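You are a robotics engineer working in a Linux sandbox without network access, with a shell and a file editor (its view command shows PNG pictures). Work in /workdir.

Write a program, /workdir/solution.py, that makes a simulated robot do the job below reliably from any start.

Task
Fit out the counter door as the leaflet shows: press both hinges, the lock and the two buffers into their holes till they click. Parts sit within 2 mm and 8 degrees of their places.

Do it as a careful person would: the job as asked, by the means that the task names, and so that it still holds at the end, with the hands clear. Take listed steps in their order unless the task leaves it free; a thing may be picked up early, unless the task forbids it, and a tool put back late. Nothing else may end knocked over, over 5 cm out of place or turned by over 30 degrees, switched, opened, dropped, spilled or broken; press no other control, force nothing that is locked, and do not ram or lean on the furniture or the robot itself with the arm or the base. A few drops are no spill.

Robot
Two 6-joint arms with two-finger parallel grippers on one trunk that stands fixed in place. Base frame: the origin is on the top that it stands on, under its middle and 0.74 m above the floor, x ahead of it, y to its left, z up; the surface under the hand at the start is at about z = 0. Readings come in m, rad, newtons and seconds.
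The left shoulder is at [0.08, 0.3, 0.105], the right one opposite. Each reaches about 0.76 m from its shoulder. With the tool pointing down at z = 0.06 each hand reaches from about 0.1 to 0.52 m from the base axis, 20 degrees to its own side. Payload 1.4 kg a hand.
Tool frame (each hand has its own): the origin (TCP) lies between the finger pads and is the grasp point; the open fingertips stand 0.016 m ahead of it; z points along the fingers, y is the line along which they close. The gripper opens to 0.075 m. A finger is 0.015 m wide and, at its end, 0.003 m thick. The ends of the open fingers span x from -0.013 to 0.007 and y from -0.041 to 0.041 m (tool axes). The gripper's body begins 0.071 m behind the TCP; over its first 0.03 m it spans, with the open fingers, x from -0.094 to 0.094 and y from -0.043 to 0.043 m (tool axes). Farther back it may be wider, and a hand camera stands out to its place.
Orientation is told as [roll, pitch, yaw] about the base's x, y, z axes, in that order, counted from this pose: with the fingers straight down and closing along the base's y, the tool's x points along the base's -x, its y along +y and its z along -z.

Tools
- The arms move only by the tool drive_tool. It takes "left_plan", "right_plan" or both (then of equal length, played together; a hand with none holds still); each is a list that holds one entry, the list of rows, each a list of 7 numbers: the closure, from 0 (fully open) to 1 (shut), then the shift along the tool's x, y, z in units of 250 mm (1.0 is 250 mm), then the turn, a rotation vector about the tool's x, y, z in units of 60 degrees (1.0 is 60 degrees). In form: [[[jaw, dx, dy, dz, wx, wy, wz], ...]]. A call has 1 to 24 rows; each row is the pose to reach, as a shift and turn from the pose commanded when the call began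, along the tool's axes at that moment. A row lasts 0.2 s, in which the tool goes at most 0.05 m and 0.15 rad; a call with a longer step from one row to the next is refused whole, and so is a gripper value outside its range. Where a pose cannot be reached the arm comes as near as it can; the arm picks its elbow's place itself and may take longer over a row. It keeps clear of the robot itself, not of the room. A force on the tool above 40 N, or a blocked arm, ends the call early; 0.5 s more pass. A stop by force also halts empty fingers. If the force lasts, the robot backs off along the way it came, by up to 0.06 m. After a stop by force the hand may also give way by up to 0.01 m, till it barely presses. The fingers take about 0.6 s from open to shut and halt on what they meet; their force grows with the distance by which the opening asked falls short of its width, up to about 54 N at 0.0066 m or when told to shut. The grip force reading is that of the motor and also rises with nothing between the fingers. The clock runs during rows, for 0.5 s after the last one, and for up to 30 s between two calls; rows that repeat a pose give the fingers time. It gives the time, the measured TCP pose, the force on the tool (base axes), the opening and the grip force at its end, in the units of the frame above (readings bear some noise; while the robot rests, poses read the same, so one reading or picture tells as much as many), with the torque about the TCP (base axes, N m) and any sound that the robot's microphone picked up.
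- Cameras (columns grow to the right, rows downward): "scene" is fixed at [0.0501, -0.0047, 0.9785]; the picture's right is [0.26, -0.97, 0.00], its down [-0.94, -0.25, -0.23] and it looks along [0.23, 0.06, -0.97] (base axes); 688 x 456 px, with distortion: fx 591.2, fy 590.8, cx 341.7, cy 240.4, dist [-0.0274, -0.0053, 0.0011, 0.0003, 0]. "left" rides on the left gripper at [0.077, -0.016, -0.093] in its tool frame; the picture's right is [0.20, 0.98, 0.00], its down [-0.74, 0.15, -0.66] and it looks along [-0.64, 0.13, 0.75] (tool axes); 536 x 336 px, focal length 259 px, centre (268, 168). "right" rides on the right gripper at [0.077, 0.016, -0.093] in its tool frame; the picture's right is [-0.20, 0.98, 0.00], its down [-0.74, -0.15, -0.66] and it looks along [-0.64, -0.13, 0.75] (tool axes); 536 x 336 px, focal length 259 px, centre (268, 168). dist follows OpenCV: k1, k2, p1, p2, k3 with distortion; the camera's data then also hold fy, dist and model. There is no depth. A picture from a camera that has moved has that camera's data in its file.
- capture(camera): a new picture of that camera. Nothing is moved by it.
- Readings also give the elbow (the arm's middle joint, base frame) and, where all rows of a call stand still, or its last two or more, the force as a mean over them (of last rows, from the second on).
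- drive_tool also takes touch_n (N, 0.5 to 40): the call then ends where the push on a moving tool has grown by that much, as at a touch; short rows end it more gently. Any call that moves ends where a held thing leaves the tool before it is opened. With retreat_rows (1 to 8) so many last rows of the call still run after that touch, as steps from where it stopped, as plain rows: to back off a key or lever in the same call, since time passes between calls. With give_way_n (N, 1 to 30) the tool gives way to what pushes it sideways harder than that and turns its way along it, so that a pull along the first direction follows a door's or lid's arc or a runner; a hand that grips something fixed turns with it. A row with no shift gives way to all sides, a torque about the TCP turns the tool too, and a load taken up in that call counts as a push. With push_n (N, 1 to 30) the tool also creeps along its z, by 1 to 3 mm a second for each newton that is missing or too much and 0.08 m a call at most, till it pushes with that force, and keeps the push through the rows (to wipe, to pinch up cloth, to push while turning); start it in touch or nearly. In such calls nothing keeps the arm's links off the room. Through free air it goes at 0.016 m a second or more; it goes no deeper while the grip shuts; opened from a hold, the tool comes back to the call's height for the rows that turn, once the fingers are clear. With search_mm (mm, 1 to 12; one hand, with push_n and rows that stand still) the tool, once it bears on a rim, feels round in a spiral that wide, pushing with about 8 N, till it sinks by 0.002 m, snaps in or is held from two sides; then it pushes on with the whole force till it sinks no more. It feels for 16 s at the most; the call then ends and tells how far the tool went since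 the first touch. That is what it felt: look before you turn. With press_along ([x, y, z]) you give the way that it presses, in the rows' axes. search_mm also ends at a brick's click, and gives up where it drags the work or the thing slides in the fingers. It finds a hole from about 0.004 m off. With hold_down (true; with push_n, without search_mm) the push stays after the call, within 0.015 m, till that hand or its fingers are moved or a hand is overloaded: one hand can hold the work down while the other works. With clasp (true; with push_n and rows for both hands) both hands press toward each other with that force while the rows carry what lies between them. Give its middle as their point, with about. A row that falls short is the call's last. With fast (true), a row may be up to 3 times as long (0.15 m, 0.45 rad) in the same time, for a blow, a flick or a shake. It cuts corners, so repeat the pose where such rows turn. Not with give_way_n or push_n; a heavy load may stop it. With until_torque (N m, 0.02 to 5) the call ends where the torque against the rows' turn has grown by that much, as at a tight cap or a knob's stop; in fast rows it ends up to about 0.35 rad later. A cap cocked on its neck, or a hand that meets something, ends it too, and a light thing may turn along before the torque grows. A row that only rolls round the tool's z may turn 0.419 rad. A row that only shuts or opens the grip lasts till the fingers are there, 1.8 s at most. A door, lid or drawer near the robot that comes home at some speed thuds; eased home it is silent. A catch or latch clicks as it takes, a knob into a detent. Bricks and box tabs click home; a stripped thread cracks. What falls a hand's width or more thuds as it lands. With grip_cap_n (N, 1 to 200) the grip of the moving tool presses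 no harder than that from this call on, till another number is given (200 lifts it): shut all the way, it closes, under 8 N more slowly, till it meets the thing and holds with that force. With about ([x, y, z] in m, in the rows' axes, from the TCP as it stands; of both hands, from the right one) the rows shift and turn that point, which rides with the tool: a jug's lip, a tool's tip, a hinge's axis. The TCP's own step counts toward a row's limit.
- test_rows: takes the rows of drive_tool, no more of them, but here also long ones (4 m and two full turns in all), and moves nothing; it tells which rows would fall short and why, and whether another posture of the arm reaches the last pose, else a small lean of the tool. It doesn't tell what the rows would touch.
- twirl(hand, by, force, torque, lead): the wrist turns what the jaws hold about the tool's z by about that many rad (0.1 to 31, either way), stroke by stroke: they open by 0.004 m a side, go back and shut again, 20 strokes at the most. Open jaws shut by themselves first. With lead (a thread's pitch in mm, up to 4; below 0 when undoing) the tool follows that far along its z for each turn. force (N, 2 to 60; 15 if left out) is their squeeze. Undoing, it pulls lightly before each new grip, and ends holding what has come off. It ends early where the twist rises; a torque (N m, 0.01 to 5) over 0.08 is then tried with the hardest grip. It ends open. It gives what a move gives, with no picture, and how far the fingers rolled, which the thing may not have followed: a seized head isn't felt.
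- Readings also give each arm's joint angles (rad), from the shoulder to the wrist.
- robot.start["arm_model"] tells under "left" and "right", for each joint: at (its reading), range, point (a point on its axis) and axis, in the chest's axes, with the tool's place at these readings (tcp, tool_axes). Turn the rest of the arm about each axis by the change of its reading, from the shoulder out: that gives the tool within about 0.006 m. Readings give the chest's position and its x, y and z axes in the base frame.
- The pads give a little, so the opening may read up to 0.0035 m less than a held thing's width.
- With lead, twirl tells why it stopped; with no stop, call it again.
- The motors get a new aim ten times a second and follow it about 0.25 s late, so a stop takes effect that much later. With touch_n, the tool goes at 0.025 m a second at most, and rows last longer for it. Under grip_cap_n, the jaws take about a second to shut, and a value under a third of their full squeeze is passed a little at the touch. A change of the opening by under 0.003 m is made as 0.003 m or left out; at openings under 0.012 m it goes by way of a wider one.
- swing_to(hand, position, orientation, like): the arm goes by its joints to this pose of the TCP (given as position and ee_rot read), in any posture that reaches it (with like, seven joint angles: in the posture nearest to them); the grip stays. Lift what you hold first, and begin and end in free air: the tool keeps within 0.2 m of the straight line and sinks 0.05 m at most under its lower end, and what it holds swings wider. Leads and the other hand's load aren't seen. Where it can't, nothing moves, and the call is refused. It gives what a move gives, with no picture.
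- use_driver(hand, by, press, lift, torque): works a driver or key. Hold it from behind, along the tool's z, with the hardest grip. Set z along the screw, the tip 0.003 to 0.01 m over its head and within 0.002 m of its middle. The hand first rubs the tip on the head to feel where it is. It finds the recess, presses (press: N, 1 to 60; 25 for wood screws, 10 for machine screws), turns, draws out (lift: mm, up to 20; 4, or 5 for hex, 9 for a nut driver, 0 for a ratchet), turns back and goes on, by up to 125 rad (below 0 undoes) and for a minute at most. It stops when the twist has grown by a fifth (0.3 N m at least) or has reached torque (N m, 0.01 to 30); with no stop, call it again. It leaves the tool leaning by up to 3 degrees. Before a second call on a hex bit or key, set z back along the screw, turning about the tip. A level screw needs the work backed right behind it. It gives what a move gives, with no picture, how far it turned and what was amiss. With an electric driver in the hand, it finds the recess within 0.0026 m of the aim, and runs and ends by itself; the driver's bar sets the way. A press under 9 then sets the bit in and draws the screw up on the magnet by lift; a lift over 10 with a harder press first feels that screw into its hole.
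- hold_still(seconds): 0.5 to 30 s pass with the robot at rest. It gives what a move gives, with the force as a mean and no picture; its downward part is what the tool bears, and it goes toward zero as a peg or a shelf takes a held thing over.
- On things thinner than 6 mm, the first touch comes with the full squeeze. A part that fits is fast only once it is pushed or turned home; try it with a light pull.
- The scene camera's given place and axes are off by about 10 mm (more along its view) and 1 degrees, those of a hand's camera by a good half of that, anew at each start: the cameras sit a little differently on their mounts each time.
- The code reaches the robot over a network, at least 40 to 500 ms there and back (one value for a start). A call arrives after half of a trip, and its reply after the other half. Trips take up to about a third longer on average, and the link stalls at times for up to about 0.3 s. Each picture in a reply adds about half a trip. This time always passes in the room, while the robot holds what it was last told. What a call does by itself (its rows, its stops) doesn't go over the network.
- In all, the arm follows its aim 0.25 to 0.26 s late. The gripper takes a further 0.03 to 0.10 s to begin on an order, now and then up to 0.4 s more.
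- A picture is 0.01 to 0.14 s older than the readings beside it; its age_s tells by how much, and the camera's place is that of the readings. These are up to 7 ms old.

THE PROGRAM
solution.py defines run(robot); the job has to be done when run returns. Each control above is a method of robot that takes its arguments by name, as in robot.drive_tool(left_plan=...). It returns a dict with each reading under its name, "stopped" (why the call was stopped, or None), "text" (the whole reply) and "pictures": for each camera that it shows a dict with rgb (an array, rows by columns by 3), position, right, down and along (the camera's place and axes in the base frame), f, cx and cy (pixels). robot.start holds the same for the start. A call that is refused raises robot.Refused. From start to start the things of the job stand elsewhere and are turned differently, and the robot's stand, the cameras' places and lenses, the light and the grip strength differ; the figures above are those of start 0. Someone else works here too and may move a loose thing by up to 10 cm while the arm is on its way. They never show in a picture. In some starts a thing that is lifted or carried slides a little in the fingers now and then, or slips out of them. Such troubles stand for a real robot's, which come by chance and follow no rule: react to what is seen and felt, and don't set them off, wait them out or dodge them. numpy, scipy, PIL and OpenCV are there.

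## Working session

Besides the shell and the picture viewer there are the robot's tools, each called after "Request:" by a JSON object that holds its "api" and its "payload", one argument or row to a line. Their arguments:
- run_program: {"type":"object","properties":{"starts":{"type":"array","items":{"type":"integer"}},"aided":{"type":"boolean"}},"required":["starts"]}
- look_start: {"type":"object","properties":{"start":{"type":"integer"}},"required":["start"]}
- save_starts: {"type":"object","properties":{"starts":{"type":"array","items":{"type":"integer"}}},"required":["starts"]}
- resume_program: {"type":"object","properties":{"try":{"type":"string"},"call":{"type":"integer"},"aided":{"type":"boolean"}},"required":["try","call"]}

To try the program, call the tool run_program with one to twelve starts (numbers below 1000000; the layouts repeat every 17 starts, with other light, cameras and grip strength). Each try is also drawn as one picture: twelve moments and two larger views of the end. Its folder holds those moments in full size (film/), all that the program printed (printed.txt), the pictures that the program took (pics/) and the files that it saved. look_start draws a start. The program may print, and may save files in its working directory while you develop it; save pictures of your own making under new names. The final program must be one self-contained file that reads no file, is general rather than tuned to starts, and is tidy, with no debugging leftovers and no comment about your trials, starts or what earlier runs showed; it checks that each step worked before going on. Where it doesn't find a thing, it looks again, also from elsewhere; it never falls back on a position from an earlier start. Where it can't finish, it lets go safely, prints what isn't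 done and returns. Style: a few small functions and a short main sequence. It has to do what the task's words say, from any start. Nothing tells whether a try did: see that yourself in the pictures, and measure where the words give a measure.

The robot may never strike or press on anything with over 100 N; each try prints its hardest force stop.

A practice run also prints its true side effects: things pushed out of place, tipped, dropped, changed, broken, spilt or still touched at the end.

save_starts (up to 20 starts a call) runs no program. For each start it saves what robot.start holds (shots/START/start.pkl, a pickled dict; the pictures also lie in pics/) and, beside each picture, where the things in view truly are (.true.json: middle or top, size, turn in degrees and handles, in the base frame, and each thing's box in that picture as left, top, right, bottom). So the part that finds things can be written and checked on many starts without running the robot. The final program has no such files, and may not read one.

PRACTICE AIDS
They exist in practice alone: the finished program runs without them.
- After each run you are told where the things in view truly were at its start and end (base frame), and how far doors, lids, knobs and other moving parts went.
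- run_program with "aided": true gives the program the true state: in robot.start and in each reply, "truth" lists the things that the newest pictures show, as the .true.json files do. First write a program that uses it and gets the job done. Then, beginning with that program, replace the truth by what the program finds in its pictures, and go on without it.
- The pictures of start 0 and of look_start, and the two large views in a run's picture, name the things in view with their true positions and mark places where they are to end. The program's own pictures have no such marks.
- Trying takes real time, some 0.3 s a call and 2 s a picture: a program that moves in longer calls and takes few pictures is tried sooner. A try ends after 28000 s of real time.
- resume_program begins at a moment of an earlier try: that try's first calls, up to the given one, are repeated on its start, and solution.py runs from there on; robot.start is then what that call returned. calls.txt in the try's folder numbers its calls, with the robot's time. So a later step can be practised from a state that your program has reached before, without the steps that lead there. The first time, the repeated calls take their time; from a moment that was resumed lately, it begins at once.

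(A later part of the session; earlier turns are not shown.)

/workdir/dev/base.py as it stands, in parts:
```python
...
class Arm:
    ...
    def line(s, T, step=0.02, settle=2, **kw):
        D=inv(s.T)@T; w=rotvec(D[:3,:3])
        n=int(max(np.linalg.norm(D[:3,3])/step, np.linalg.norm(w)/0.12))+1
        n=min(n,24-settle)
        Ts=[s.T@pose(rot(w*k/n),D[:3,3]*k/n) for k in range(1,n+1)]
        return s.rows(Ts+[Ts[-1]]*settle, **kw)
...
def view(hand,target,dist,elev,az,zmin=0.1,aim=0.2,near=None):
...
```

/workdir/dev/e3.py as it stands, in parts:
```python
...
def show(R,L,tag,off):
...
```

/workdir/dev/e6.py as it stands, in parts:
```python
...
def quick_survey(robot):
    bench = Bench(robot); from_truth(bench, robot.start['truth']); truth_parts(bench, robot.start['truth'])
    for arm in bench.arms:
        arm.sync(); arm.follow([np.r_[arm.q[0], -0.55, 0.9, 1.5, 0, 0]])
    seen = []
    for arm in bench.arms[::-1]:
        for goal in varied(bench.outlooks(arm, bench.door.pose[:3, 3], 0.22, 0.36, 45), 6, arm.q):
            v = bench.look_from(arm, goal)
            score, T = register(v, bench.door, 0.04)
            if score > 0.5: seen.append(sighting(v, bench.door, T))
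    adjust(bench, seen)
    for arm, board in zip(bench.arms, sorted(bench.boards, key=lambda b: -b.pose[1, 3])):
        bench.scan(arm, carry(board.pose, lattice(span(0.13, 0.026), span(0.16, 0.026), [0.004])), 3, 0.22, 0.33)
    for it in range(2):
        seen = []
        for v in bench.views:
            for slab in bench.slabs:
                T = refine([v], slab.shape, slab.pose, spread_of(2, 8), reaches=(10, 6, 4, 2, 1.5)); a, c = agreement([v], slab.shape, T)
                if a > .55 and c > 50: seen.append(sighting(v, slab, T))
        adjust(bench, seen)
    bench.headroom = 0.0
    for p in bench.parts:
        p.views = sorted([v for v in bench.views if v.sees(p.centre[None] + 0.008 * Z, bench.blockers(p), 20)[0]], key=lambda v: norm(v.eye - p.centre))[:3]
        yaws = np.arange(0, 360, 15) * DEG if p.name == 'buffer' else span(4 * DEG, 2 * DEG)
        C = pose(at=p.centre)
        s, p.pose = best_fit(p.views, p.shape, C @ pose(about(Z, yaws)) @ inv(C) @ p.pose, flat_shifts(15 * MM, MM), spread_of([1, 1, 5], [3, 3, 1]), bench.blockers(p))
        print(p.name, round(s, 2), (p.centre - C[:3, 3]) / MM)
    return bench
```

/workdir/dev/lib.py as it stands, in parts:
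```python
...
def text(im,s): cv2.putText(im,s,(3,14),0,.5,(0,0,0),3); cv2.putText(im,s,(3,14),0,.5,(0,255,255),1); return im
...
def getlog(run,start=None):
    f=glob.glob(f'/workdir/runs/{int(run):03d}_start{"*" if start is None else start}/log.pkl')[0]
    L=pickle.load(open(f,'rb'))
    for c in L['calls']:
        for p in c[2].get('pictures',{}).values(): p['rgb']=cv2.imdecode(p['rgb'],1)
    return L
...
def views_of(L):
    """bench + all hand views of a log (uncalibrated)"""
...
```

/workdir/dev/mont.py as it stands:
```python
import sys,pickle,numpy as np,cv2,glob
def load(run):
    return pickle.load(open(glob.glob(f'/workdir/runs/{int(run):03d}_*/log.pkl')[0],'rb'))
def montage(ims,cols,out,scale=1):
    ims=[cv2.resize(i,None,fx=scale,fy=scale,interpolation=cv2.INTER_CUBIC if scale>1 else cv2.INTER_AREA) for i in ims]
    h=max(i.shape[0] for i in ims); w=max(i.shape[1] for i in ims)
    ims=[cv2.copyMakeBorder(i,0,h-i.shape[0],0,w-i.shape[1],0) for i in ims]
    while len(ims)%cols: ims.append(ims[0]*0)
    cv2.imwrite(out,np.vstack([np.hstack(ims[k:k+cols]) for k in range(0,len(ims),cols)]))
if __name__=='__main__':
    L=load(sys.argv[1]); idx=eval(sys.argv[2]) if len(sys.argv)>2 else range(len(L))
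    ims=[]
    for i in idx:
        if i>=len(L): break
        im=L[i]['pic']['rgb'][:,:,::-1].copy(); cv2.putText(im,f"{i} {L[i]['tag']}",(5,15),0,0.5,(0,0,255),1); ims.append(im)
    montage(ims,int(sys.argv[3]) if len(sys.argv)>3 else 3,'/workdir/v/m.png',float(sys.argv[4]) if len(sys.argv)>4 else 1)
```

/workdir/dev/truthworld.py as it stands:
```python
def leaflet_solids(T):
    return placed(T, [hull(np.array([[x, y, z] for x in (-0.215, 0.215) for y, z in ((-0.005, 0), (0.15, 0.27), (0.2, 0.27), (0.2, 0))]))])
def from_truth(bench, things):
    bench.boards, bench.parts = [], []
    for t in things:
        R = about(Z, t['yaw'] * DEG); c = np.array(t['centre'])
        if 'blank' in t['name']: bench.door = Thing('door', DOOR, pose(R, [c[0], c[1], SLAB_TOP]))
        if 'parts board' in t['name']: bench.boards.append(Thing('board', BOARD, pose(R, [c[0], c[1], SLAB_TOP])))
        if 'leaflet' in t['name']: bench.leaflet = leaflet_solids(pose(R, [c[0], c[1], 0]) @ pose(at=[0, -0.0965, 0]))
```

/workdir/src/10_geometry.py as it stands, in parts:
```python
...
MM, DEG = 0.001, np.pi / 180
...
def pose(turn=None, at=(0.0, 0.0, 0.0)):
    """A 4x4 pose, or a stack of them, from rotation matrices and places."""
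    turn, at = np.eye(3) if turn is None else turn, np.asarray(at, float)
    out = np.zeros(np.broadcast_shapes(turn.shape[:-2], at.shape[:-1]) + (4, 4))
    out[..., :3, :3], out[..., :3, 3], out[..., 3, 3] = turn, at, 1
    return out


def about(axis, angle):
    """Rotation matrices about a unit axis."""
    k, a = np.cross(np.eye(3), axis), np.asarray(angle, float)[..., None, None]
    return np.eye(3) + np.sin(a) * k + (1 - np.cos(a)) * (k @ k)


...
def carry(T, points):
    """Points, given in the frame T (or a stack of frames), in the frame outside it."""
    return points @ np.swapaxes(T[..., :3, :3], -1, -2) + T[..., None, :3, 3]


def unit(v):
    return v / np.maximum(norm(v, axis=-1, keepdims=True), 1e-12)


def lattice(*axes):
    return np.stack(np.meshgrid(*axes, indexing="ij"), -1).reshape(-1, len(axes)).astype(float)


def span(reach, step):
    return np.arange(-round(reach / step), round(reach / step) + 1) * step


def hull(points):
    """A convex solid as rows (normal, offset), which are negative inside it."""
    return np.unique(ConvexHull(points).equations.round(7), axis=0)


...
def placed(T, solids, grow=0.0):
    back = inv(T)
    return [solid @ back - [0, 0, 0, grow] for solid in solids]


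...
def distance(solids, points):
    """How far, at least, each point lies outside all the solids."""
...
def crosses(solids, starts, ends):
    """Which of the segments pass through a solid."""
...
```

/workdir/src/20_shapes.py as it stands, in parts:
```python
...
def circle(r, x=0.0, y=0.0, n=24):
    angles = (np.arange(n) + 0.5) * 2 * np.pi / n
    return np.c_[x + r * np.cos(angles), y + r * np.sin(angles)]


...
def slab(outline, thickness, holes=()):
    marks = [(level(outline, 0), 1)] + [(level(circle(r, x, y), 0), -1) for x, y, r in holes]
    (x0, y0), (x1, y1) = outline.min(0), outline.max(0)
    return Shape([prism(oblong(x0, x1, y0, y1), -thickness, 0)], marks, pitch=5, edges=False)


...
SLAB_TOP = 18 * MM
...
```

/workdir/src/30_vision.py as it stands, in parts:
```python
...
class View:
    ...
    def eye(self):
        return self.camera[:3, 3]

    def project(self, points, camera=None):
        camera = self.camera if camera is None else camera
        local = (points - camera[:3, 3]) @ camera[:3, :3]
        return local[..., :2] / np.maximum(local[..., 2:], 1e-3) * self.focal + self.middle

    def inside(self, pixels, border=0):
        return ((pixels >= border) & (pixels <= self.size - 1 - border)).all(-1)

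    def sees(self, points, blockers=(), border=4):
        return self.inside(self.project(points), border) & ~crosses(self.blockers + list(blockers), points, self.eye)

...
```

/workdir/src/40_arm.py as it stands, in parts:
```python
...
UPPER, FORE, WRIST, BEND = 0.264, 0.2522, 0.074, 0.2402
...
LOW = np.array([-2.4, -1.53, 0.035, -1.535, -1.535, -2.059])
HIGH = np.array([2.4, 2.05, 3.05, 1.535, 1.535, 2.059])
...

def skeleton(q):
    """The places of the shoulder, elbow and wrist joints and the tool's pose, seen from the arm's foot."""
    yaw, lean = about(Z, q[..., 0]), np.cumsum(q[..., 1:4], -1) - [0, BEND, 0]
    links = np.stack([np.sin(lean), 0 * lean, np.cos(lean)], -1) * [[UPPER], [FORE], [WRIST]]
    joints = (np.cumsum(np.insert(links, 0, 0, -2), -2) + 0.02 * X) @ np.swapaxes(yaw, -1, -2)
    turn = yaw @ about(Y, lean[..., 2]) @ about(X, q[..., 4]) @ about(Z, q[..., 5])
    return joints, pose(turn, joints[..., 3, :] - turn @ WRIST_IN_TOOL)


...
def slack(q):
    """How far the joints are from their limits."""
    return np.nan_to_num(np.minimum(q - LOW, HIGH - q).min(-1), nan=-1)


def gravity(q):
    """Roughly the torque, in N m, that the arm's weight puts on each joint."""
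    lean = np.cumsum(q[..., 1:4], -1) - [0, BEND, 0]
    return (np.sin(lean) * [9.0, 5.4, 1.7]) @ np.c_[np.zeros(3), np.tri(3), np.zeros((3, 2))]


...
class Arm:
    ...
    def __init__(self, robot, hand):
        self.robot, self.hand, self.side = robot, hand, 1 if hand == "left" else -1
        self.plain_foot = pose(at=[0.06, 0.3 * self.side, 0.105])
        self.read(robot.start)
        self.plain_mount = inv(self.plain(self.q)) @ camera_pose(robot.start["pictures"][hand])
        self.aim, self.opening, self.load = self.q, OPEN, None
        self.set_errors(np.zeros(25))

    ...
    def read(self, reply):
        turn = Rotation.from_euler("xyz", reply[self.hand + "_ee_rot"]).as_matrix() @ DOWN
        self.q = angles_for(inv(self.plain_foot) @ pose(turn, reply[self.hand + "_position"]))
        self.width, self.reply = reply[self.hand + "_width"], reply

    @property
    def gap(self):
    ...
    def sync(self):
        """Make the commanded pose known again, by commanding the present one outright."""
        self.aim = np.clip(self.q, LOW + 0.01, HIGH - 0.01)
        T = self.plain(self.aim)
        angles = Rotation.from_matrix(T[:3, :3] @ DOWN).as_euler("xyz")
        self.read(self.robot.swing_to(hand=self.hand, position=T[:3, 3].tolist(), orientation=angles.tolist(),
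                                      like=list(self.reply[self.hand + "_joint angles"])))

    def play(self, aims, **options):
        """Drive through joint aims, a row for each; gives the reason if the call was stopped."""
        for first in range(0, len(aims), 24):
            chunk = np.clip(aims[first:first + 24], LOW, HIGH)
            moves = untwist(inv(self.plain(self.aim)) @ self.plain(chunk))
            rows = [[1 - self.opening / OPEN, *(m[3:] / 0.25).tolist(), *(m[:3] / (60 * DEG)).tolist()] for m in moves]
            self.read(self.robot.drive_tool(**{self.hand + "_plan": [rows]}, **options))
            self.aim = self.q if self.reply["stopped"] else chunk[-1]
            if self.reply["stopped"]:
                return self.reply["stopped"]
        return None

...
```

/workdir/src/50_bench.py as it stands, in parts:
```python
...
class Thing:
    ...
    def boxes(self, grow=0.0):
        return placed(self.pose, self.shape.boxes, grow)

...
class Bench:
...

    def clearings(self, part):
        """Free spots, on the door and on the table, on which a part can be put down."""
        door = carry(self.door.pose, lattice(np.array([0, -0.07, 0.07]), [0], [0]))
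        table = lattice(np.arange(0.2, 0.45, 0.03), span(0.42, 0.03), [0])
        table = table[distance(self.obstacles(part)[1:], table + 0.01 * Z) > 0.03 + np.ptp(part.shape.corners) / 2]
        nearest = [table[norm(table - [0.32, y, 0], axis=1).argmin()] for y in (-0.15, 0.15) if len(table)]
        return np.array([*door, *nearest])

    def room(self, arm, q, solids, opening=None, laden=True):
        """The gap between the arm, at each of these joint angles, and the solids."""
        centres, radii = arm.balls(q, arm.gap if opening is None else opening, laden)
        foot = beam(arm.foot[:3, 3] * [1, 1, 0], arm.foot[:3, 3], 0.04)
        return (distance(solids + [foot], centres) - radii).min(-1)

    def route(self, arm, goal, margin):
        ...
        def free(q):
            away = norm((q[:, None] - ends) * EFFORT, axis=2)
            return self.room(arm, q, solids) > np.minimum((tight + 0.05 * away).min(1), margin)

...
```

```bash
cd /workdir; python - <<'E'
def sub(f,a,b):
    s=open(f).read(); assert a in s,(f,a); open(f,'w').write(s.replace(a,b,1))
f='src/40_arm.py'
sub(f,'''def skeleton(q):''','''def leans(q):
    """How far the upper arm, the forearm and the wrist lean from the upright."""
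    return np.cumsum(q[..., 1:4], -1) - [0, BEND, 0]


def skeleton(q):''')
sub(f,'about(Z, q[..., 0]), np.cumsum(q[..., 1:4], -1) - [0, BEND, 0]','about(Z, q[..., 0]), leans(q)')
sub(f,'''    """How far the joints are from their limits."""
    return np.nan_to_num(np.minimum(q - LOW, HIGH - q).min(-1), nan=-1)''','''    """How far the joints are from their limits, and the wrist from standing over the foot."""
    outward = np.sin(leans(q)) @ [UPPER, FORE, WRIST] - 0.015
    return np.nan_to_num(np.minimum(np.minimum(q - LOW, HIGH - q).min(-1), 3 * outward), nan=-1)''')
sub(f,'''    lean = np.cumsum(q[..., 1:4], -1) - [0, BEND, 0]
    return (np.sin(lean) *''','''    return (np.sin(leans(q)) *''')
sub(f,'''        self.width, self.reply = reply[self.hand + "_width"], reply
''','''        self.width, self.reply = reply[self.hand + "_width"], reply
        self.clicks += any(sound in str(reply.get("heard")) for sound in ("snap", "click"))
''')
sub(f,'''        self.read(robot.start)
''','''        self.clicks = 0
        self.read(robot.start)
''')
sub(f,'''            self.aim = self.q if self.reply["stopped"] else chunk[-1]
            if self.reply["stopped"]:
                return self.reply["stopped"]
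''','''            self.aim = chunk[-1]
            stopped = self.reply["stopped"] or ("out of reach" in self.reply["text"] and "out of reach")
            if stopped or "push_n" in options:
                self.sync()
                return stopped
''')
sub('src/50_bench.py','return self.room(arm, q, solids) > np.minimum((tight + 0.05 * away).min(1), margin)','return (self.room(arm, q, solids) > np.minimum((tight + 0.05 * away).min(1), margin)) & (slack(q) > -0.03)')
sub('dev/e6.py','-0.55, 0.9, 1.5','-0.45, 1.15, 1.35')
E
cat > src/62_find.py <<'E'
# ---------------------------------------------------------------- finding things by their colours

CELL = 4 * MM
ROWS, COLUMNS = np.arange(-0.06, 0.76, CELL), span(0.6, CELL)
CELLS = lattice(ROWS, COLUMNS, [0])
TO_HUES = np.array([[1 / 3, 1, 1], [1 / 3, 0, -1], [1 / 3, -1, 0]])
DOOR_HUE, BOARD_HUE, PAPER_HUE = np.array([[0.6, 0.32, 0.16], [0.27, 0.74, 0.33], [0.55, 0.14, 0.08]])


def hues(view, points, blockers=()):
    """Brightness, red over blue and red over green at some points, as logarithms; nan where they don't show."""
    out, shown = np.full((len(points), 3), np.nan), np.flatnonzero(view.inside(view.project(points), 4))
    shown = shown[view.sees(points[shown], blockers)]
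    column, row = np.rint(view.project(points[shown])).astype(int).T
    out[shown] = np.log(cv2.GaussianBlur(view.rgb, (0, 0), 1)[row, column] + 8.0) @ TO_HUES
    return out


def table_hue(colours):
    """The table is the commonest of the cooler colours."""
    colours = colours[np.isfinite(colours[:, 0]) & (np.abs(CELLS[:, :2] - [0.3, 0]) < [0.3, 0.5]).all(1)][::7]
    cool = colours[colours[:, 1] <= np.percentile(colours[:, 1], 35)]
    return np.median(cool, 0)
E
cat > dev/t16.py <<'E'
from lib import *
ims=[]
for st in (0, 1, 4, 8, 12, 21):
    L=getlog(10,st); b,V=views_of(L); t=time.time(); row=[]
    H=[]
    for v in b.scene+V[:6]:
        h=hues(v,CELLS+SLAB_TOP*Z); H.append(h-table_hue(h))
    print(st,time.time()-t,[table_hue(hues(v,CELLS)) for v in b.scene+V[:6]])
    for h in (H[0],H[1],H[4],np.nanmedian(H,0)):
        rgb=np.exp(np.nan_to_num(h,nan=-9)@inv(TO_HUES))*95
        row.append(np.clip(rgb,0,255).astype('u1').reshape(len(ROWS),-1,3)[::-1,::-1,::-1])
    ims+=[text(np.ascontiguousarray(r),str(st)) for r in row]
montage(ims,4,'../v/m.png')
E
cd dev; python t16.py 2>/dev/null
```

```text
0 1.0858216285705566 [array([ 4.64, -0.13, -0.09]), array([ 4.71, -0.06, -0.06]), array([ 4.63, -0.04, -0.05]), array([ 4.63, -0.06, -0.06]), array([ 4.7 ,  0.  , -0.02]), array([ 4.64, -0.01, -0.03]), array([ 4.67, -0.01, -0.03])]
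1 1.0395195484161377 [array([ 4.62, -0.18, -0.1 ]), array([ 4.47, -0.16, -0.08]), array([ 4.64, -0.16, -0.09]), array([ 4.63, -0.16, -0.08]), array([ 4.69, -0.15, -0.07]), array([ 4.69, -0.15, -0.07]), array([ 4.68, -0.15, -0.07])]
4 1.0840833187103271 [array([ 4.87, -0.07, -0.05]), array([ 4.67, -0.07, -0.06]), array([ 4.69, -0.07, -0.05]), array([ 4.67, -0.07, -0.06]), array([4.56, 0.04, 0.01]), array([4.6 , 0.02, 0.  ]), array([4.72, 0.02, 0.  ])]
8 0.9821841716766357 [array([ 4.53, -0.26, -0.18]), array([ 4.82, -0.11, -0.07]), array([ 4.73, -0.11, -0.07]), array([ 4.73, -0.1 , -0.06]), array([ 4.61, -0.11, -0.08]), array([ 4.74, -0.12, -0.08]), array([ 4.73, -0.12, -0.09])]
12 0.8012735843658447 [array([ 4.77, -0.05, -0.03]), array([ 4.68, -0.08, -0.05]), array([ 4.76, -0.08, -0.05]), array([ 4.7 , -0.08, -0.05]), array([ 4.68, -0.07, -0.06]), array([ 4.82, -0.08, -0.06]), array([ 4.76, -0.08, -0.06])]
21 0.9016637802124023 [array([ 4.66, -0.18, -0.1 ]), array([ 4.84, -0.15, -0.09]), array([ 4.81, -0.14, -0.08]), array([ 4.79, -0.15, -0.09]), array([ 4.5 , -0.17, -0.1 ]), array([ 4.55, -0.17, -0.11]), array([ 4.71, -0.18, -0.11])]
```

View /workdir/v/m.png

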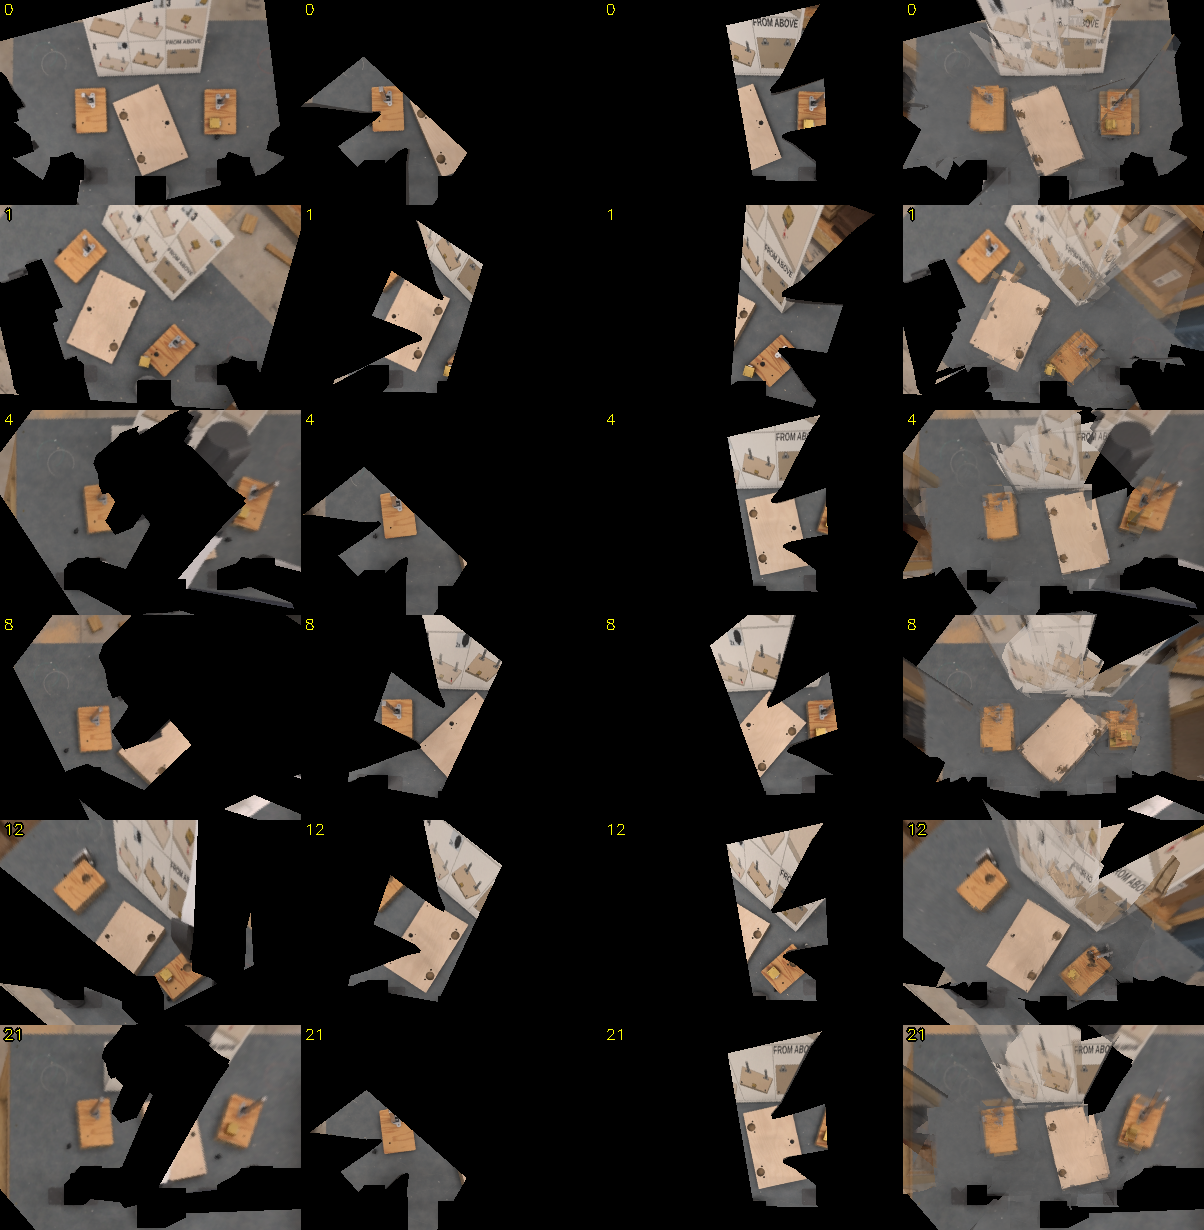

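```bash
cd /workdir; cat > src/62_find.py <<'E'
# ---------------------------------------------------------------- finding things by their colours

CELL = 4 * MM
ROWS, COLUMNS = np.arange(-0.06, 0.76, CELL), span(0.6, CELL)
CELLS = lattice(ROWS, COLUMNS, [0])
TO_HUES = np.array([[1 / 3, 1, 1], [1 / 3, 0, -1], [1 / 3, -1, 0]])
HUES = {"table": [0, 0, 0], "door": [0.6, 0.32, 0.16], "board": [0.27, 0.74, 0.33], "paper": [0.55, 0.14, 0.08]}


def hues(view, points, blockers=()):
    """Brightness, red over blue and red over green at some points, as logarithms; nan where they don't show."""
    out, shown = np.full((len(points), 3), np.nan), np.flatnonzero(view.inside(view.project(points), 4))
    shown = shown[view.sees(points[shown], blockers)]
    column, row = np.rint(view.project(points[shown])).astype(int).T
    out[shown] = np.log(cv2.GaussianBlur(view.rgb, (0, 0), 1)[row, column] + 8.0) @ TO_HUES
    return out


def material_maps(views, height):
    """For each material, how surely each cell of the bench shows it; the coolest colours are the table's."""
    votes, count = np.zeros((len(CELLS), len(HUES))), np.full(len(CELLS), 0.3)
    middle = (np.abs(CELLS[:, :2] - [0.3, 0]) < [0.3, 0.5]).all(1)
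    for view in views:
        colours = hues(view, CELLS + height * Z)
        seen = np.isfinite(colours[:, 0])
        if (seen & middle).sum() > 500:
            sample = colours[seen & middle]
            table = np.median(sample[sample[:, 1] <= np.percentile(sample[:, 1], 20)], 0)
            like = np.exp(-(((colours[seen, None] - table - list(HUES.values())) / [0.35, 0.16, 0.1]) ** 2).sum(2))
            votes[seen] += like / (like.sum(1, keepdims=True) + 0.03)
            count[seen] += 1
    maps = (votes + 0.06) / count[:, None]
    return dict(zip(HUES, maps.T.reshape(len(HUES), len(ROWS), -1).astype("f4")))


def find_oblongs(inside, around, size, rim, yaws, count):
    """Poses of the oblongs that the one map fills best while the other map fills a rim (x, front, back) round them."""
    half = np.array(size) / 2
    reach = span(norm(half) + max(rim), CELL)
    scores = []
    for yaw in yaws:
        x, y, _ = (lattice(reach, reach, [0]) @ about(Z, yaw)).T.reshape(3, len(reach), -1)
        core = (np.abs(x) < half[0]) & (np.abs(y) < half[1])
        ring = (np.abs(x) < half[0] + rim[0]) & (y > -half[1] - rim[1]) & (y < half[1] + rim[2]) & ~core
        filled, rimmed = (cv2.filter2D(image, -1, mask / mask.sum(), borderType=cv2.BORDER_CONSTANT)
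                          for image, mask in ((inside, core), (around, ring)))
        scores.append((filled * rimmed).ravel())
    best, turn, found = np.max(scores, 0), np.argmax(scores, 0), []
    for _ in range(count):
        cell = best.argmax()
        found.append((best[cell], pose(about(Z, yaws[turn[cell]]), CELLS[cell])))
        best = best * (norm(CELLS - CELLS[cell], axis=1) > min(size))
    return found


def leaflet_solid(foot, margin):
    """The leaflet on its stand, from the middle of its lower edge."""
    side = ((-0.003, 0), (0.15, 0.265), (0.195, 0.265), (0.195, 0))
    return placed(foot, [hull(np.array([[x, y, z] for x in (-0.21, 0.21) for y, z in side]))], margin)


def find_leaflet(maps):
    score, T = find_oblongs(maps["paper"], 1 - maps["paper"], (0.43, 0.06), (0.03, 0.03, 0),
                            span(80 * DEG, 2 * DEG) - 90 * DEG, 1)[0]
    return score, T @ pose(at=-0.03 * Y)
E
cat > dev/t17.py <<'E'
from lib import *
def err(T,t,m=180):
    d=np.array(t['centre'])[:2]-T[:2,3]; return '%5.0f %5.0f %4.0f'%(*(d*1000),((np.arctan2(T[1,0],T[0,0])/DEG-t['yaw']+m/2)%m-m/2))
for st in (0, 1, 2, 3, 4, 7, 8, 9, 11, 12, 15, 21):
    L=getlog(10,st); b,V=views_of(L); t=time.time(); tr=L['start']['truth']
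    M=material_maps(b.scene+V[:6],0.012)
    D=find_oblongs(M['door'],1-M['door'],(0.32,0.2),(0.02,)*3,np.arange(0,180,4)*DEG,2)
    B=find_oblongs(M['board'],M['table'],(0.125,0.18),(0.02,)*3,np.arange(0,180,5)*DEG,3)
    s,F=find_leaflet(M)
    near=lambda T,k:min([t for t in tr if k in t['name']],key=lambda t:norm(t['centre']-T[:3,3]))
    print(st,'door %.2f %.2f'%(D[0][0],D[1][0]),err(D[0][1],near(F,'blank')),'| boards',' '.join('%.2f '%s+err(T,near(T,'parts b')) for s,T in B[:2]),'%.2f'%B[2][0],'| leaf %.2f'%s,err(F@pose(at=.0965*Y),near(F,'leaflet'),360),round(time.time()-t,1))
E
cd dev; python t17.py
```

```text
0 door 0.62 0.33     7    -2   -2 | boards 0.42    38    -4  -87 0.37    16    -3    0 0.20 | leaf 0.47    26    27   -4 3.4
1 door 0.53 0.30   -14   -23   -3 | boards 0.37   -29   -14   -1 0.35    -8    -4   10 0.18 | leaf 0.44   -20   -32   -5 3.6
2 door 0.67 0.30     8    10    4 | boards 0.42    20    12    1 0.39    -0     2    4 0.14 | leaf 0.48    18   -33    1 3.2
3 door 0.56 0.29    -6   -14   -4 | boards 0.35    13    -1  -27 0.34     4   -15    0 0.22 | leaf 0.43    14   -37  -10 3.2
4 door 0.63 0.32     7     8    0 | boards 0.43    11    12   -1 0.29     2    28  -86 0.20 | leaf 0.46    26   -17   -2 3.0
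7 door 0.60 0.28     8   -10   -1 | boards 0.38   -13    -6   -4 0.35     8    -9    5 0.18 | leaf 0.43   -88   -89    7 3.2
8 door 0.64 0.33    12   -15    4 | boards 0.41    23     1   -9 0.32    -4   -21    5 0.14 | leaf 0.45    41   -42   -4 3.5
9 door 0.59 0.32     1     0    3 | boards 0.43     9     0    1 0.40    19     4    3 0.17 | leaf 0.40  -217   -12   -1 3.0
11 door 0.63 0.28     5     3   -2 | boards 0.43    -6     6   -1 0.36    29     0   10 0.15 | leaf 0.45   -84   -78    4 3.6
12 door 0.68 0.32     9     5    2 | boards 0.42    -5     4    1 0.37    48   -21  -90 0.20 | leaf 0.51     8   -22    2 3.3
15 door 0.60 0.32    -7    10    5 | boards 0.46    17    14   10 0.24   -29   -12   -3 0.19 | leaf 0.42   -65  -116  -36 3.2
21 door 0.63 0.33     3     4    4 | boards 0.42    27    12   -1 0.33    18     0  -71 0.20 | leaf 0.41    26    -8   -6 3.4
```

```bash
cd /workdir; sed -i 's/find_oblongs(maps\["paper"\], 1 - maps\["paper"\], (0.43, 0.06), (0.03, 0.03, 0),/find_oblongs(maps["paper"], maps["table"], (0.43, 0.04), (0.03, 0.02, 0),/; s/T @ pose(at=-0.03 \* Y)/T @ pose(at=-0.02 * Y)/' src/62_find.py; cd dev; cat > t18.py <<'E'
from lib import *
def err(T,t,m=180):
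    d=np.array(t['centre'])[:2]-T[:2,3]; return '%5.0f %5.0f %4.0f'%(*(d*1000),((np.arctan2(T[1,0],T[0,0])/DEG-t['yaw']+m/2)%m-m/2))
ims=[]
for st in (0, 1, 2, 3, 4, 7, 8, 9, 11, 12, 15, 21):
    b=pickle.load(open(f'/tmp/b10_{st}.pkl','rb')); t=time.time(); tr=b.truth
    M=material_maps(b.views[:14],0.012)
    B=find_oblongs(M['board'],M['table'],(0.125,0.18),(0.015,)*3,np.arange(0,180,5)*DEG,3)
    s,F=find_leaflet(M)
    near=lambda T,k:min([t for t in tr if k in t['name']],key=lambda t:norm(t['centre']-T[:3,3]))
    print(st,'door',err(b.door.pose,near(F,'blank')),'| boards',' '.join('%.2f '%s+err(T,near(T,'parts b')) for s,T in B[:2]),'%.2f'%B[2][0],'| leaf %.2f'%s,err(F@pose(at=.0965*Y),near(F,'leaflet'),360),round(time.time()-t,1))
    im=(np.clip(M['table'][...,None]*[90,60,40]+M['door'][...,None]*[150,255,150]+M['board'][...,None]*[0,120,255]+M['paper'][...,None]*[255,255,255],0,255)).astype('u1')[::-1,::-1].copy()
    P=carry(F,np.array([[-.21,0,0],[.21,0,0]])); px=np.c_[(0.6-P[:,1])/CELL,(ROWS[-1]-P[:,0])/CELL].astype(int); cv2.line(im,tuple(px[0]),tuple(px[1]),(0,0,255)); ims.append(text(im,str(st)))
montage(ims,4,'../v/m.png')
E
python t18.py
```

```text
0 door     1     2   -0 | boards 0.44    34    -8  -87 0.37    32   -11  -90 0.20 | leaf 0.64    11     5   -2 3.5
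1 door     0    -1   -0 | boards 0.42    15   -34   89 0.36    20   -24  -90 0.20 | leaf 0.59     4    -9    1 3.5
2 door     5    -6    1 | boards 0.40    40   -28  -89 0.34    -0   -10    4 0.19 | leaf 0.61    13   -10   -1 3.9
3 door     1     8   -3 | boards 0.44    21     3   88 0.36    44     1   85 0.16 | leaf 0.56    11    24   -4 3.6
4 door    -1    -4   -0 | boards 0.43    35    -8   84 0.37    30    -4  -86 0.20 | leaf 0.58     7    -3    0 3.6
7 door    -8    -2    1 | boards 0.41    31   -18  -84 0.34    20    15  -90 0.17 | leaf 0.63     2    -9    1 3.7
8 door    -1    -1   -0 | boards 0.41    35   -11   86 0.35    36    11   85 0.21 | leaf 0.62     6     1    0 4.2
9 door    13     6   -2 | boards 0.40     1     8   -4 0.32    51    20   88 0.16 | leaf 0.58    22    15   -3 3.5
11 door     2    -1    0 | boards 0.42   -30   -10   89 0.36     1     0    5 0.24 | leaf 0.61    10    -6    0 4.1
12 door     4    -3    0 | boards 0.41    24   -29  -90 0.40     7    -4    1 0.23 | leaf 0.60     6   -13    0 3.4
15 door    -0   -10    2 | boards 0.42    37     6   85 0.35   -45   -20  -88 0.24 | leaf 0.56    12   -19    0 3.8
21 door    -0    -5   -0 | boards 0.43    31    12  -86 0.37    26   -16  -86 0.19 | leaf 0.55     7    -3    0 3.0
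```

View /workdir/v/m.png

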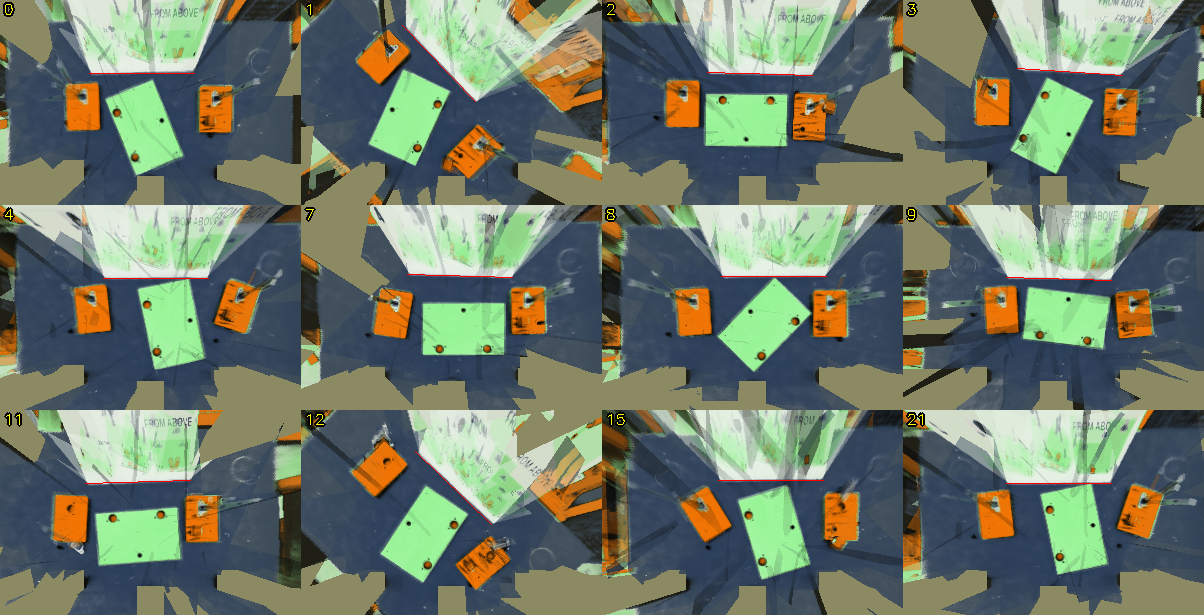

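```bash
cd /workdir/dev; python - <<'E'
from lib import *
b=pickle.load(open(f'/tmp/b10_0.pkl','rb')); M=material_maps(b.views[:14],0.012)
print([ (t['name'],t['size'],t['yaw']) for t in b.truth if 'board' in t['name']], b.boards[0].pose)
for yaw in (0,90): print(find_oblongs(M['board'],M['table'],(0.125,0.18),(0.015,)*3,[yaw*DEG],2))
print(M['board'][70:125:3,195:240:3]); print(M['table'][70:125:3,195:240:3])
E
```

```text
[('brass cupboard lock', [0.04, 0.044, 0.03], 0.0), ('hinge parts board', [0.125, 0.18, 0.018], -88.0), ('lock parts board', [0.125, 0.18, 0.018], -90.0)] [[ 0.03  1.    0.    0.33]
 [-1.    0.03  0.    0.27]
 [ 0.    0.    1.    0.02]
 [ 0.    0.    0.    1.  ]]
[(np.float32(0.44023076), array([[1.  , 0.  , 0.  , 0.3 ],
       [0.  , 1.  , 0.  , 0.28],
       [0.  , 0.  , 1.  , 0.  ],
       [0.  , 0.  , 0.  , 1.  ]])), (np.float32(0.36729297), array([[ 1.  ,  0.  ,  0.  ,  0.29],
       [ 0.  ,  1.  ,  0.  , -0.24],
       [ 0.  ,  0.  ,  1.  ,  0.  ],
       [ 0.  ,  0.  ,  0.  ,  1.  ]]))]
[(np.float32(0.3895901), array([[ 0.  , -1.  ,  0.  ,  0.33],
       [ 1.  ,  0.  ,  0.  ,  0.26],
       [ 0.  ,  0.  ,  1.  ,  0.  ],
       [ 0.  ,  0.  ,  0.  ,  1.  ]])), (np.float32(0.3236183), array([[ 0.  , -1.  ,  0.  ,  0.32],
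       [ 1.  ,  0.  ,  0.  , -0.26],
       [ 0.  ,  0.  ,  1.  ,  0.  ],
       [ 0.  ,  0.  ,  0.  ,  1.  ]]))]
[[0.01 0.01 0.01 0.01 0.01 0.01 0.01 0.01 0.01 0.01 0.01 0.01 0.01 0.01 0.01]
 [0.01 0.01 0.01 0.01 0.01 0.01 0.01 0.01 0.01 0.01 0.01 0.01 0.01 0.01 0.01]
 [0.01 0.01 0.64 0.93 0.94 0.83 0.84 0.93 0.93 0.92 0.92 0.91 0.89 0.18 0.01]
 [0.01 0.01 0.77 0.94 0.85 0.82 0.82 0.93 0.93 0.92 0.92 0.92 0.92 0.28 0.01]
 [0.01 0.01 0.68 0.94 0.94 0.84 0.73 0.93 0.93 0.92 0.92 0.93 0.93 0.32 0.01]
 [0.01 0.01 0.63 0.94 0.94 0.85 0.94 0.94 0.82 0.93 0.92 0.93 0.92 0.32 0.01]
 [0.01 0.01 0.66 0.94 0.94 0.85 0.84 0.94 0.92 0.92 0.93 0.92 0.92 0.36 0.01]
 [0.01 0.01 0.59 0.94 0.94 0.86 0.94 0.94 0.93 0.93 0.93 0.93 0.93 0.3  0.01]
 [0.01 0.01 0.49 0.94 0.94 0.94 0.94 0.94 0.94 0.94 0.94 0.93 0.93 0.31 0.01]
 [0.01 0.01 0.54 0.94 0.94 0.94 0.94 0.94 0.93 0.9  0.89 0.91 0.93 0.25 0.01]
 [0.01 0.01 0.5  0.94 0.94 0.94 0.84 0.54 0.76 0.88 0.92 0.93 0.93 0.39 0.01]
 [0.01 0.01 0.47 0.94 0.94 0.93 0.52 0.01 0.41 0.8  0.94 0.93 0.93 0.39 0.01]
 [0.01 0.01 0.28 0.92 0.92 0.93 0.53 0.01 0.01 0.31 0.8  0.8  0.81 0.24 0.01]
 [0.01 0.01 0.25 0.94 0.94 0.94 0.55 0.01 0.02 0.21 0.57 0.82 0.81 0.46 0.01]
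 [0.01 0.01 0.14 0.94 0.93 0.93 0.54 0.01 0.01 0.48 0.72 0.74 0.79 0.53 0.01]
 [0.01 0.01 0.02 0.9  0.88 0.86 0.77 0.14 0.61 0.63 0.6  0.77 0.84 0.51 0.02]
 [0.01 0.01 0.02 0.93 0.93 0.93 0.91 0.87 0.89 0.73 0.66 0.77 0.62 0.35 0.02]
 [0.01 0.01 0.01 0.77 0.58 0.31 0.32 0.2  0.17 0.07 0.05 0.09 0.19 0.02 0.01]
 [0.01 0.01 0.01 0.01 0.01 0.01 0.01 0.01 0.01 0.01 0.01 0.01 0.16 0.01 0.01]]
[[0.92 0.92 0.93 0.93 0.93 0.93 0.83 0.92 0.93 0.92 0.92 0.91 0.91 0.9  0.9 ]
 [0.89 0.91 0.83 0.84 0.84 0.79 0.69 0.78 0.73 0.63 0.54 0.68 0.74 0.73 0.9 ]
 [0.93 0.71 0.02 0.01 0.01 0.01 0.01 0.01 0.01 0.01 0.01 0.01 0.01 0.53 0.9 ]
 [0.93 0.64 0.01 0.01 0.01 0.01 0.02 0.01 0.01 0.01 0.01 0.01 0.01 0.24 0.91]
 [0.92 0.65 0.01 0.01 0.01 0.01 0.06 0.01 0.01 0.01 0.01 0.01 0.01 0.02 0.87]
 [0.92 0.63 0.01 0.01 0.01 0.02 0.01 0.01 0.01 0.01 0.01 0.01 0.01 0.36 0.88]
 [0.91 0.63 0.01 0.01 0.01 0.03 0.04 0.01 0.01 0.01 0.01 0.01 0.01 0.24 0.87]
 [0.91 0.6  0.01 0.01 0.01 0.01 0.01 0.01 0.01 0.01 0.01 0.01 0.01 0.27 0.88]
 [0.92 0.61 0.01 0.01 0.01 0.01 0.01 0.01 0.01 0.01 0.01 0.01 0.01 0.16 0.85]
 [0.92 0.64 0.01 0.01 0.01 0.01 0.01 0.01 0.01 0.01 0.01 0.01 0.01 0.3  0.87]
 [0.84 0.73 0.01 0.01 0.01 0.01 0.01 0.01 0.01 0.01 0.01 0.01 0.01 0.35 0.76]
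 [0.75 0.74 0.01 0.01 0.01 0.01 0.01 0.25 0.06 0.01 0.01 0.01 0.01 0.16 0.71]
 [0.67 0.77 0.01 0.01 0.01 0.01 0.03 0.49 0.42 0.01 0.01 0.01 0.01 0.17 0.63]
 [0.92 0.76 0.01 0.01 0.01 0.01 0.03 0.38 0.06 0.01 0.01 0.01 0.01 0.15 0.71]
 [0.92 0.76 0.01 0.01 0.01 0.01 0.02 0.32 0.12 0.01 0.01 0.01 0.01 0.17 0.65]
 [0.92 0.78 0.08 0.01 0.01 0.01 0.01 0.25 0.01 0.01 0.01 0.01 0.01 0.16 0.57]
 [0.9  0.79 0.32 0.01 0.01 0.01 0.01 0.01 0.01 0.03 0.01 0.01 0.05 0.16 0.67]
 [0.91 0.91 0.91 0.01 0.01 0.18 0.19 0.28 0.47 0.49 0.5  0.67 0.53 0.61 0.76]
 [0.78 0.91 0.92 0.91 0.91 0.86 0.9  0.91 0.87 0.88 0.89 0.77 0.72 0.72 0.77]]
```

```bash
cd /workdir/dev; sed -i "s/B=find_oblongs(M\['board'\],M\['table'\],(0.125,0.18),(0.015,)\*3/B=find_oblongs(M['board']**2,np.sqrt(M['table']+M['door']),(0.125,0.18),(0.025,)*3/" t18.py; python t18.py
```

```text
0 door     1     2   -0 | boards 0.56    -2     0    3 0.48    -0     5    0 0.17 | leaf 0.64    11     5   -2 3.4
1 door     0    -1   -0 | boards 0.49    -1    -6   -1 0.43    -0     0    0 0.23 | leaf 0.59     4    -9    1 3.3
2 door     5    -6    1 | boards 0.51     8    -8    1 0.40    -0    -6    4 0.18 | leaf 0.61    13   -10   -1 3.4
3 door     1     8   -3 | boards 0.52   -11    11   -2 0.43    12    13   -5 0.19 | leaf 0.56    11    24   -4 3.4
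4 door    -1    -4   -0 | boards 0.55    -1    -8   -1 0.44    -6     0   -1 0.19 | leaf 0.58     7    -3    0 3.3
7 door    -8    -2    1 | boards 0.52    -5    -6    1 0.44   -16    -1    5 0.18 | leaf 0.63     2    -9    1 2.8
8 door    -1    -1   -0 | boards 0.55    -1    -3    1 0.46    -4     3    0 0.18 | leaf 0.62     6     1    0 3.8
9 door    13     6   -2 | boards 0.50     5     4    1 0.37    19    12   -2 0.14 | leaf 0.58    22    15   -3 3.3
11 door     2    -1    0 | boards 0.60     2    -2   -1 0.47    -3     0    0 0.17 | leaf 0.61    10    -6    0 3.1
12 door     4    -3    0 | boards 0.49    -0    -5   -5 0.46     3    -4    1 0.21 | leaf 0.60     6   -13    0 2.6
15 door    -0   -10    2 | boards 0.54     9   -14    0 0.47    -9   -12    2 0.18 | leaf 0.56    12   -19    0 3.2
21 door    -0    -5   -0 | boards 0.55    -1    -4   -1 0.46    -6     0   -1 0.20 | leaf 0.55     7    -3    0 3.3
```

```bash
cd /workdir; python - <<'E'
s=open('src/62_find.py').read()
a=s.index('def hues('); b=s.index('def find_oblongs')
s=s[:a]+'''def hues(view, points, blockers=()):
    """Brightness, red over blue and red over green at some points, as logarithms; nan where they don't show."""
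    out, shown = np.full((len(points), 3), np.nan), np.flatnonzero(view.inside(view.project(points), 4))
    shown = shown[view.sees(points[shown], blockers)]
    column, row = np.rint(view.project(points[shown])).astype(int).T
    out[shown] = np.log(cv2.GaussianBlur(view.rgb, (0, 0), 1)[row, column] + 8.0) @ TO_HUES
    return out


def table_hue(colours):
    """The table has the coolest colours near the robot."""
    sample = colours[np.isfinite(colours[:, 0]) & (np.abs(CELLS[:, :2] - [0.3, 0]) < [0.3, 0.5]).all(1)]
    return np.median(sample[sample[:, 1] <= np.percentile(sample[:, 1], 20)], 0) if len(sample) > 300 else np.nan


def material_maps(views):
    """For each material, how surely each cell of the bench shows it."""
    votes, count = np.zeros((len(CELLS), len(HUES))), np.full(len(CELLS), 0.3)
    for view in views:
        colours = hues(view, CELLS + 12 * MM * Z)
        colours -= table_hue(colours)
        seen = np.isfinite(colours[:, 0])
        like = np.exp(-(((colours[seen, None] - list(HUES.values())) / [0.35, 0.16, 0.1]) ** 2).sum(2))
        votes[seen] += like / (like.sum(1, keepdims=True) + 0.03)
        count[seen] += 1
    maps = (votes + 0.06) / count[:, None]
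    return dict(zip(HUES, maps.T.reshape(len(HUES), len(ROWS), -1).astype("f4")))


def ramp(value, low, high):
    return np.clip((value - low) / (high - low), 0, 1)


def part_maps(bench, views):
    """For steel, brass and black rubber, how much the views agree that there is some just above each cell."""
    slabs = [box for slab in bench.slabs for box in slab.boxes()]
    points = CELLS + np.outer(bench.ground(CELLS) + 6 * MM, Z)
    votes, count = np.zeros((len(CELLS), 3)), np.full(len(CELLS), 0.25)
    for view in views:
        colours = hues(view, points, slabs + bench.leaflet)
        colours -= table_hue(colours)
        seen = np.flatnonzero(np.isfinite(colours[:, 0]))
        (bright, warm, red), sight = colours[seen].T, points[seen] - view.eye
        on_wood = crosses(placed(np.eye(4), slabs, -3 * MM), points[seen], view.eye - sight / sight[:, 2:] * view.eye[2])
        steel = ramp(warm, 0.24, 0.12) * np.maximum(ramp(bright, 0.12, 0.35), on_wood * ramp(bright, -0.7, -0.3))
        weight = -unit(sight)[:, 2] / (1 + (norm(sight, axis=1) / 0.4) ** 4)
        votes[seen] += np.c_[steel, ramp(warm - 2.6 * red, 0.05, 0.25), ramp(bright, -0.35, -0.7)] * weight[:, None]
        count[seen] += weight
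    return (votes / count[:, None]).T.reshape(3, len(ROWS), -1)


'''+s[b:]
open('src/62_find.py','w').write(s)
def sub(f,a,b):
    s=open(f).read(); assert a in s,(f,a); open(f,'w').write(s.replace(a,b,1))
sub('src/50_bench.py','''    def clearings(''','''    def ground(self, points):
        """The height of the table, the door or a board under some points."""
        flat = points * [1, 1, 0] + SLAB_TOP / 2 * Z
        return SLAB_TOP * (distance([box for slab in self.slabs for box in slab.boxes()], flat) < 0)

    def clearings(''')
E
cd dev; cat > t19.py <<'E'
from lib import *
ims=[]
for st in (0, 1, 2, 3, 4, 7, 8, 9, 11, 12, 15, 21):
    b=pickle.load(open(f'/tmp/b10_{st}.pkl','rb')); t=time.time(); tr=b.truth
    M=part_maps(b,b.views[:22]); print(time.time()-t)
    im=cv2.resize((255*M[[0,1,2]].transpose(1,2,0)).astype('u1')[::-1,::-1][10:,20:-20],None,fx=2,fy=2,interpolation=0)
    for t in tr:
        if any(k in t['name'] for k in('conce','brass','buffer')):
            P=t['centre']; cv2.circle(im,(int(2*((0.6-P[1])/CELL-20)),int(2*((ROWS[-1]-P[0])/CELL-10))),22,(255,255,255))
    ims.append(text(im,str(st)))
montage(ims,3,'../v/m.png')
E
python t19.py | tail -1
```

```text
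3.136751174926758
```

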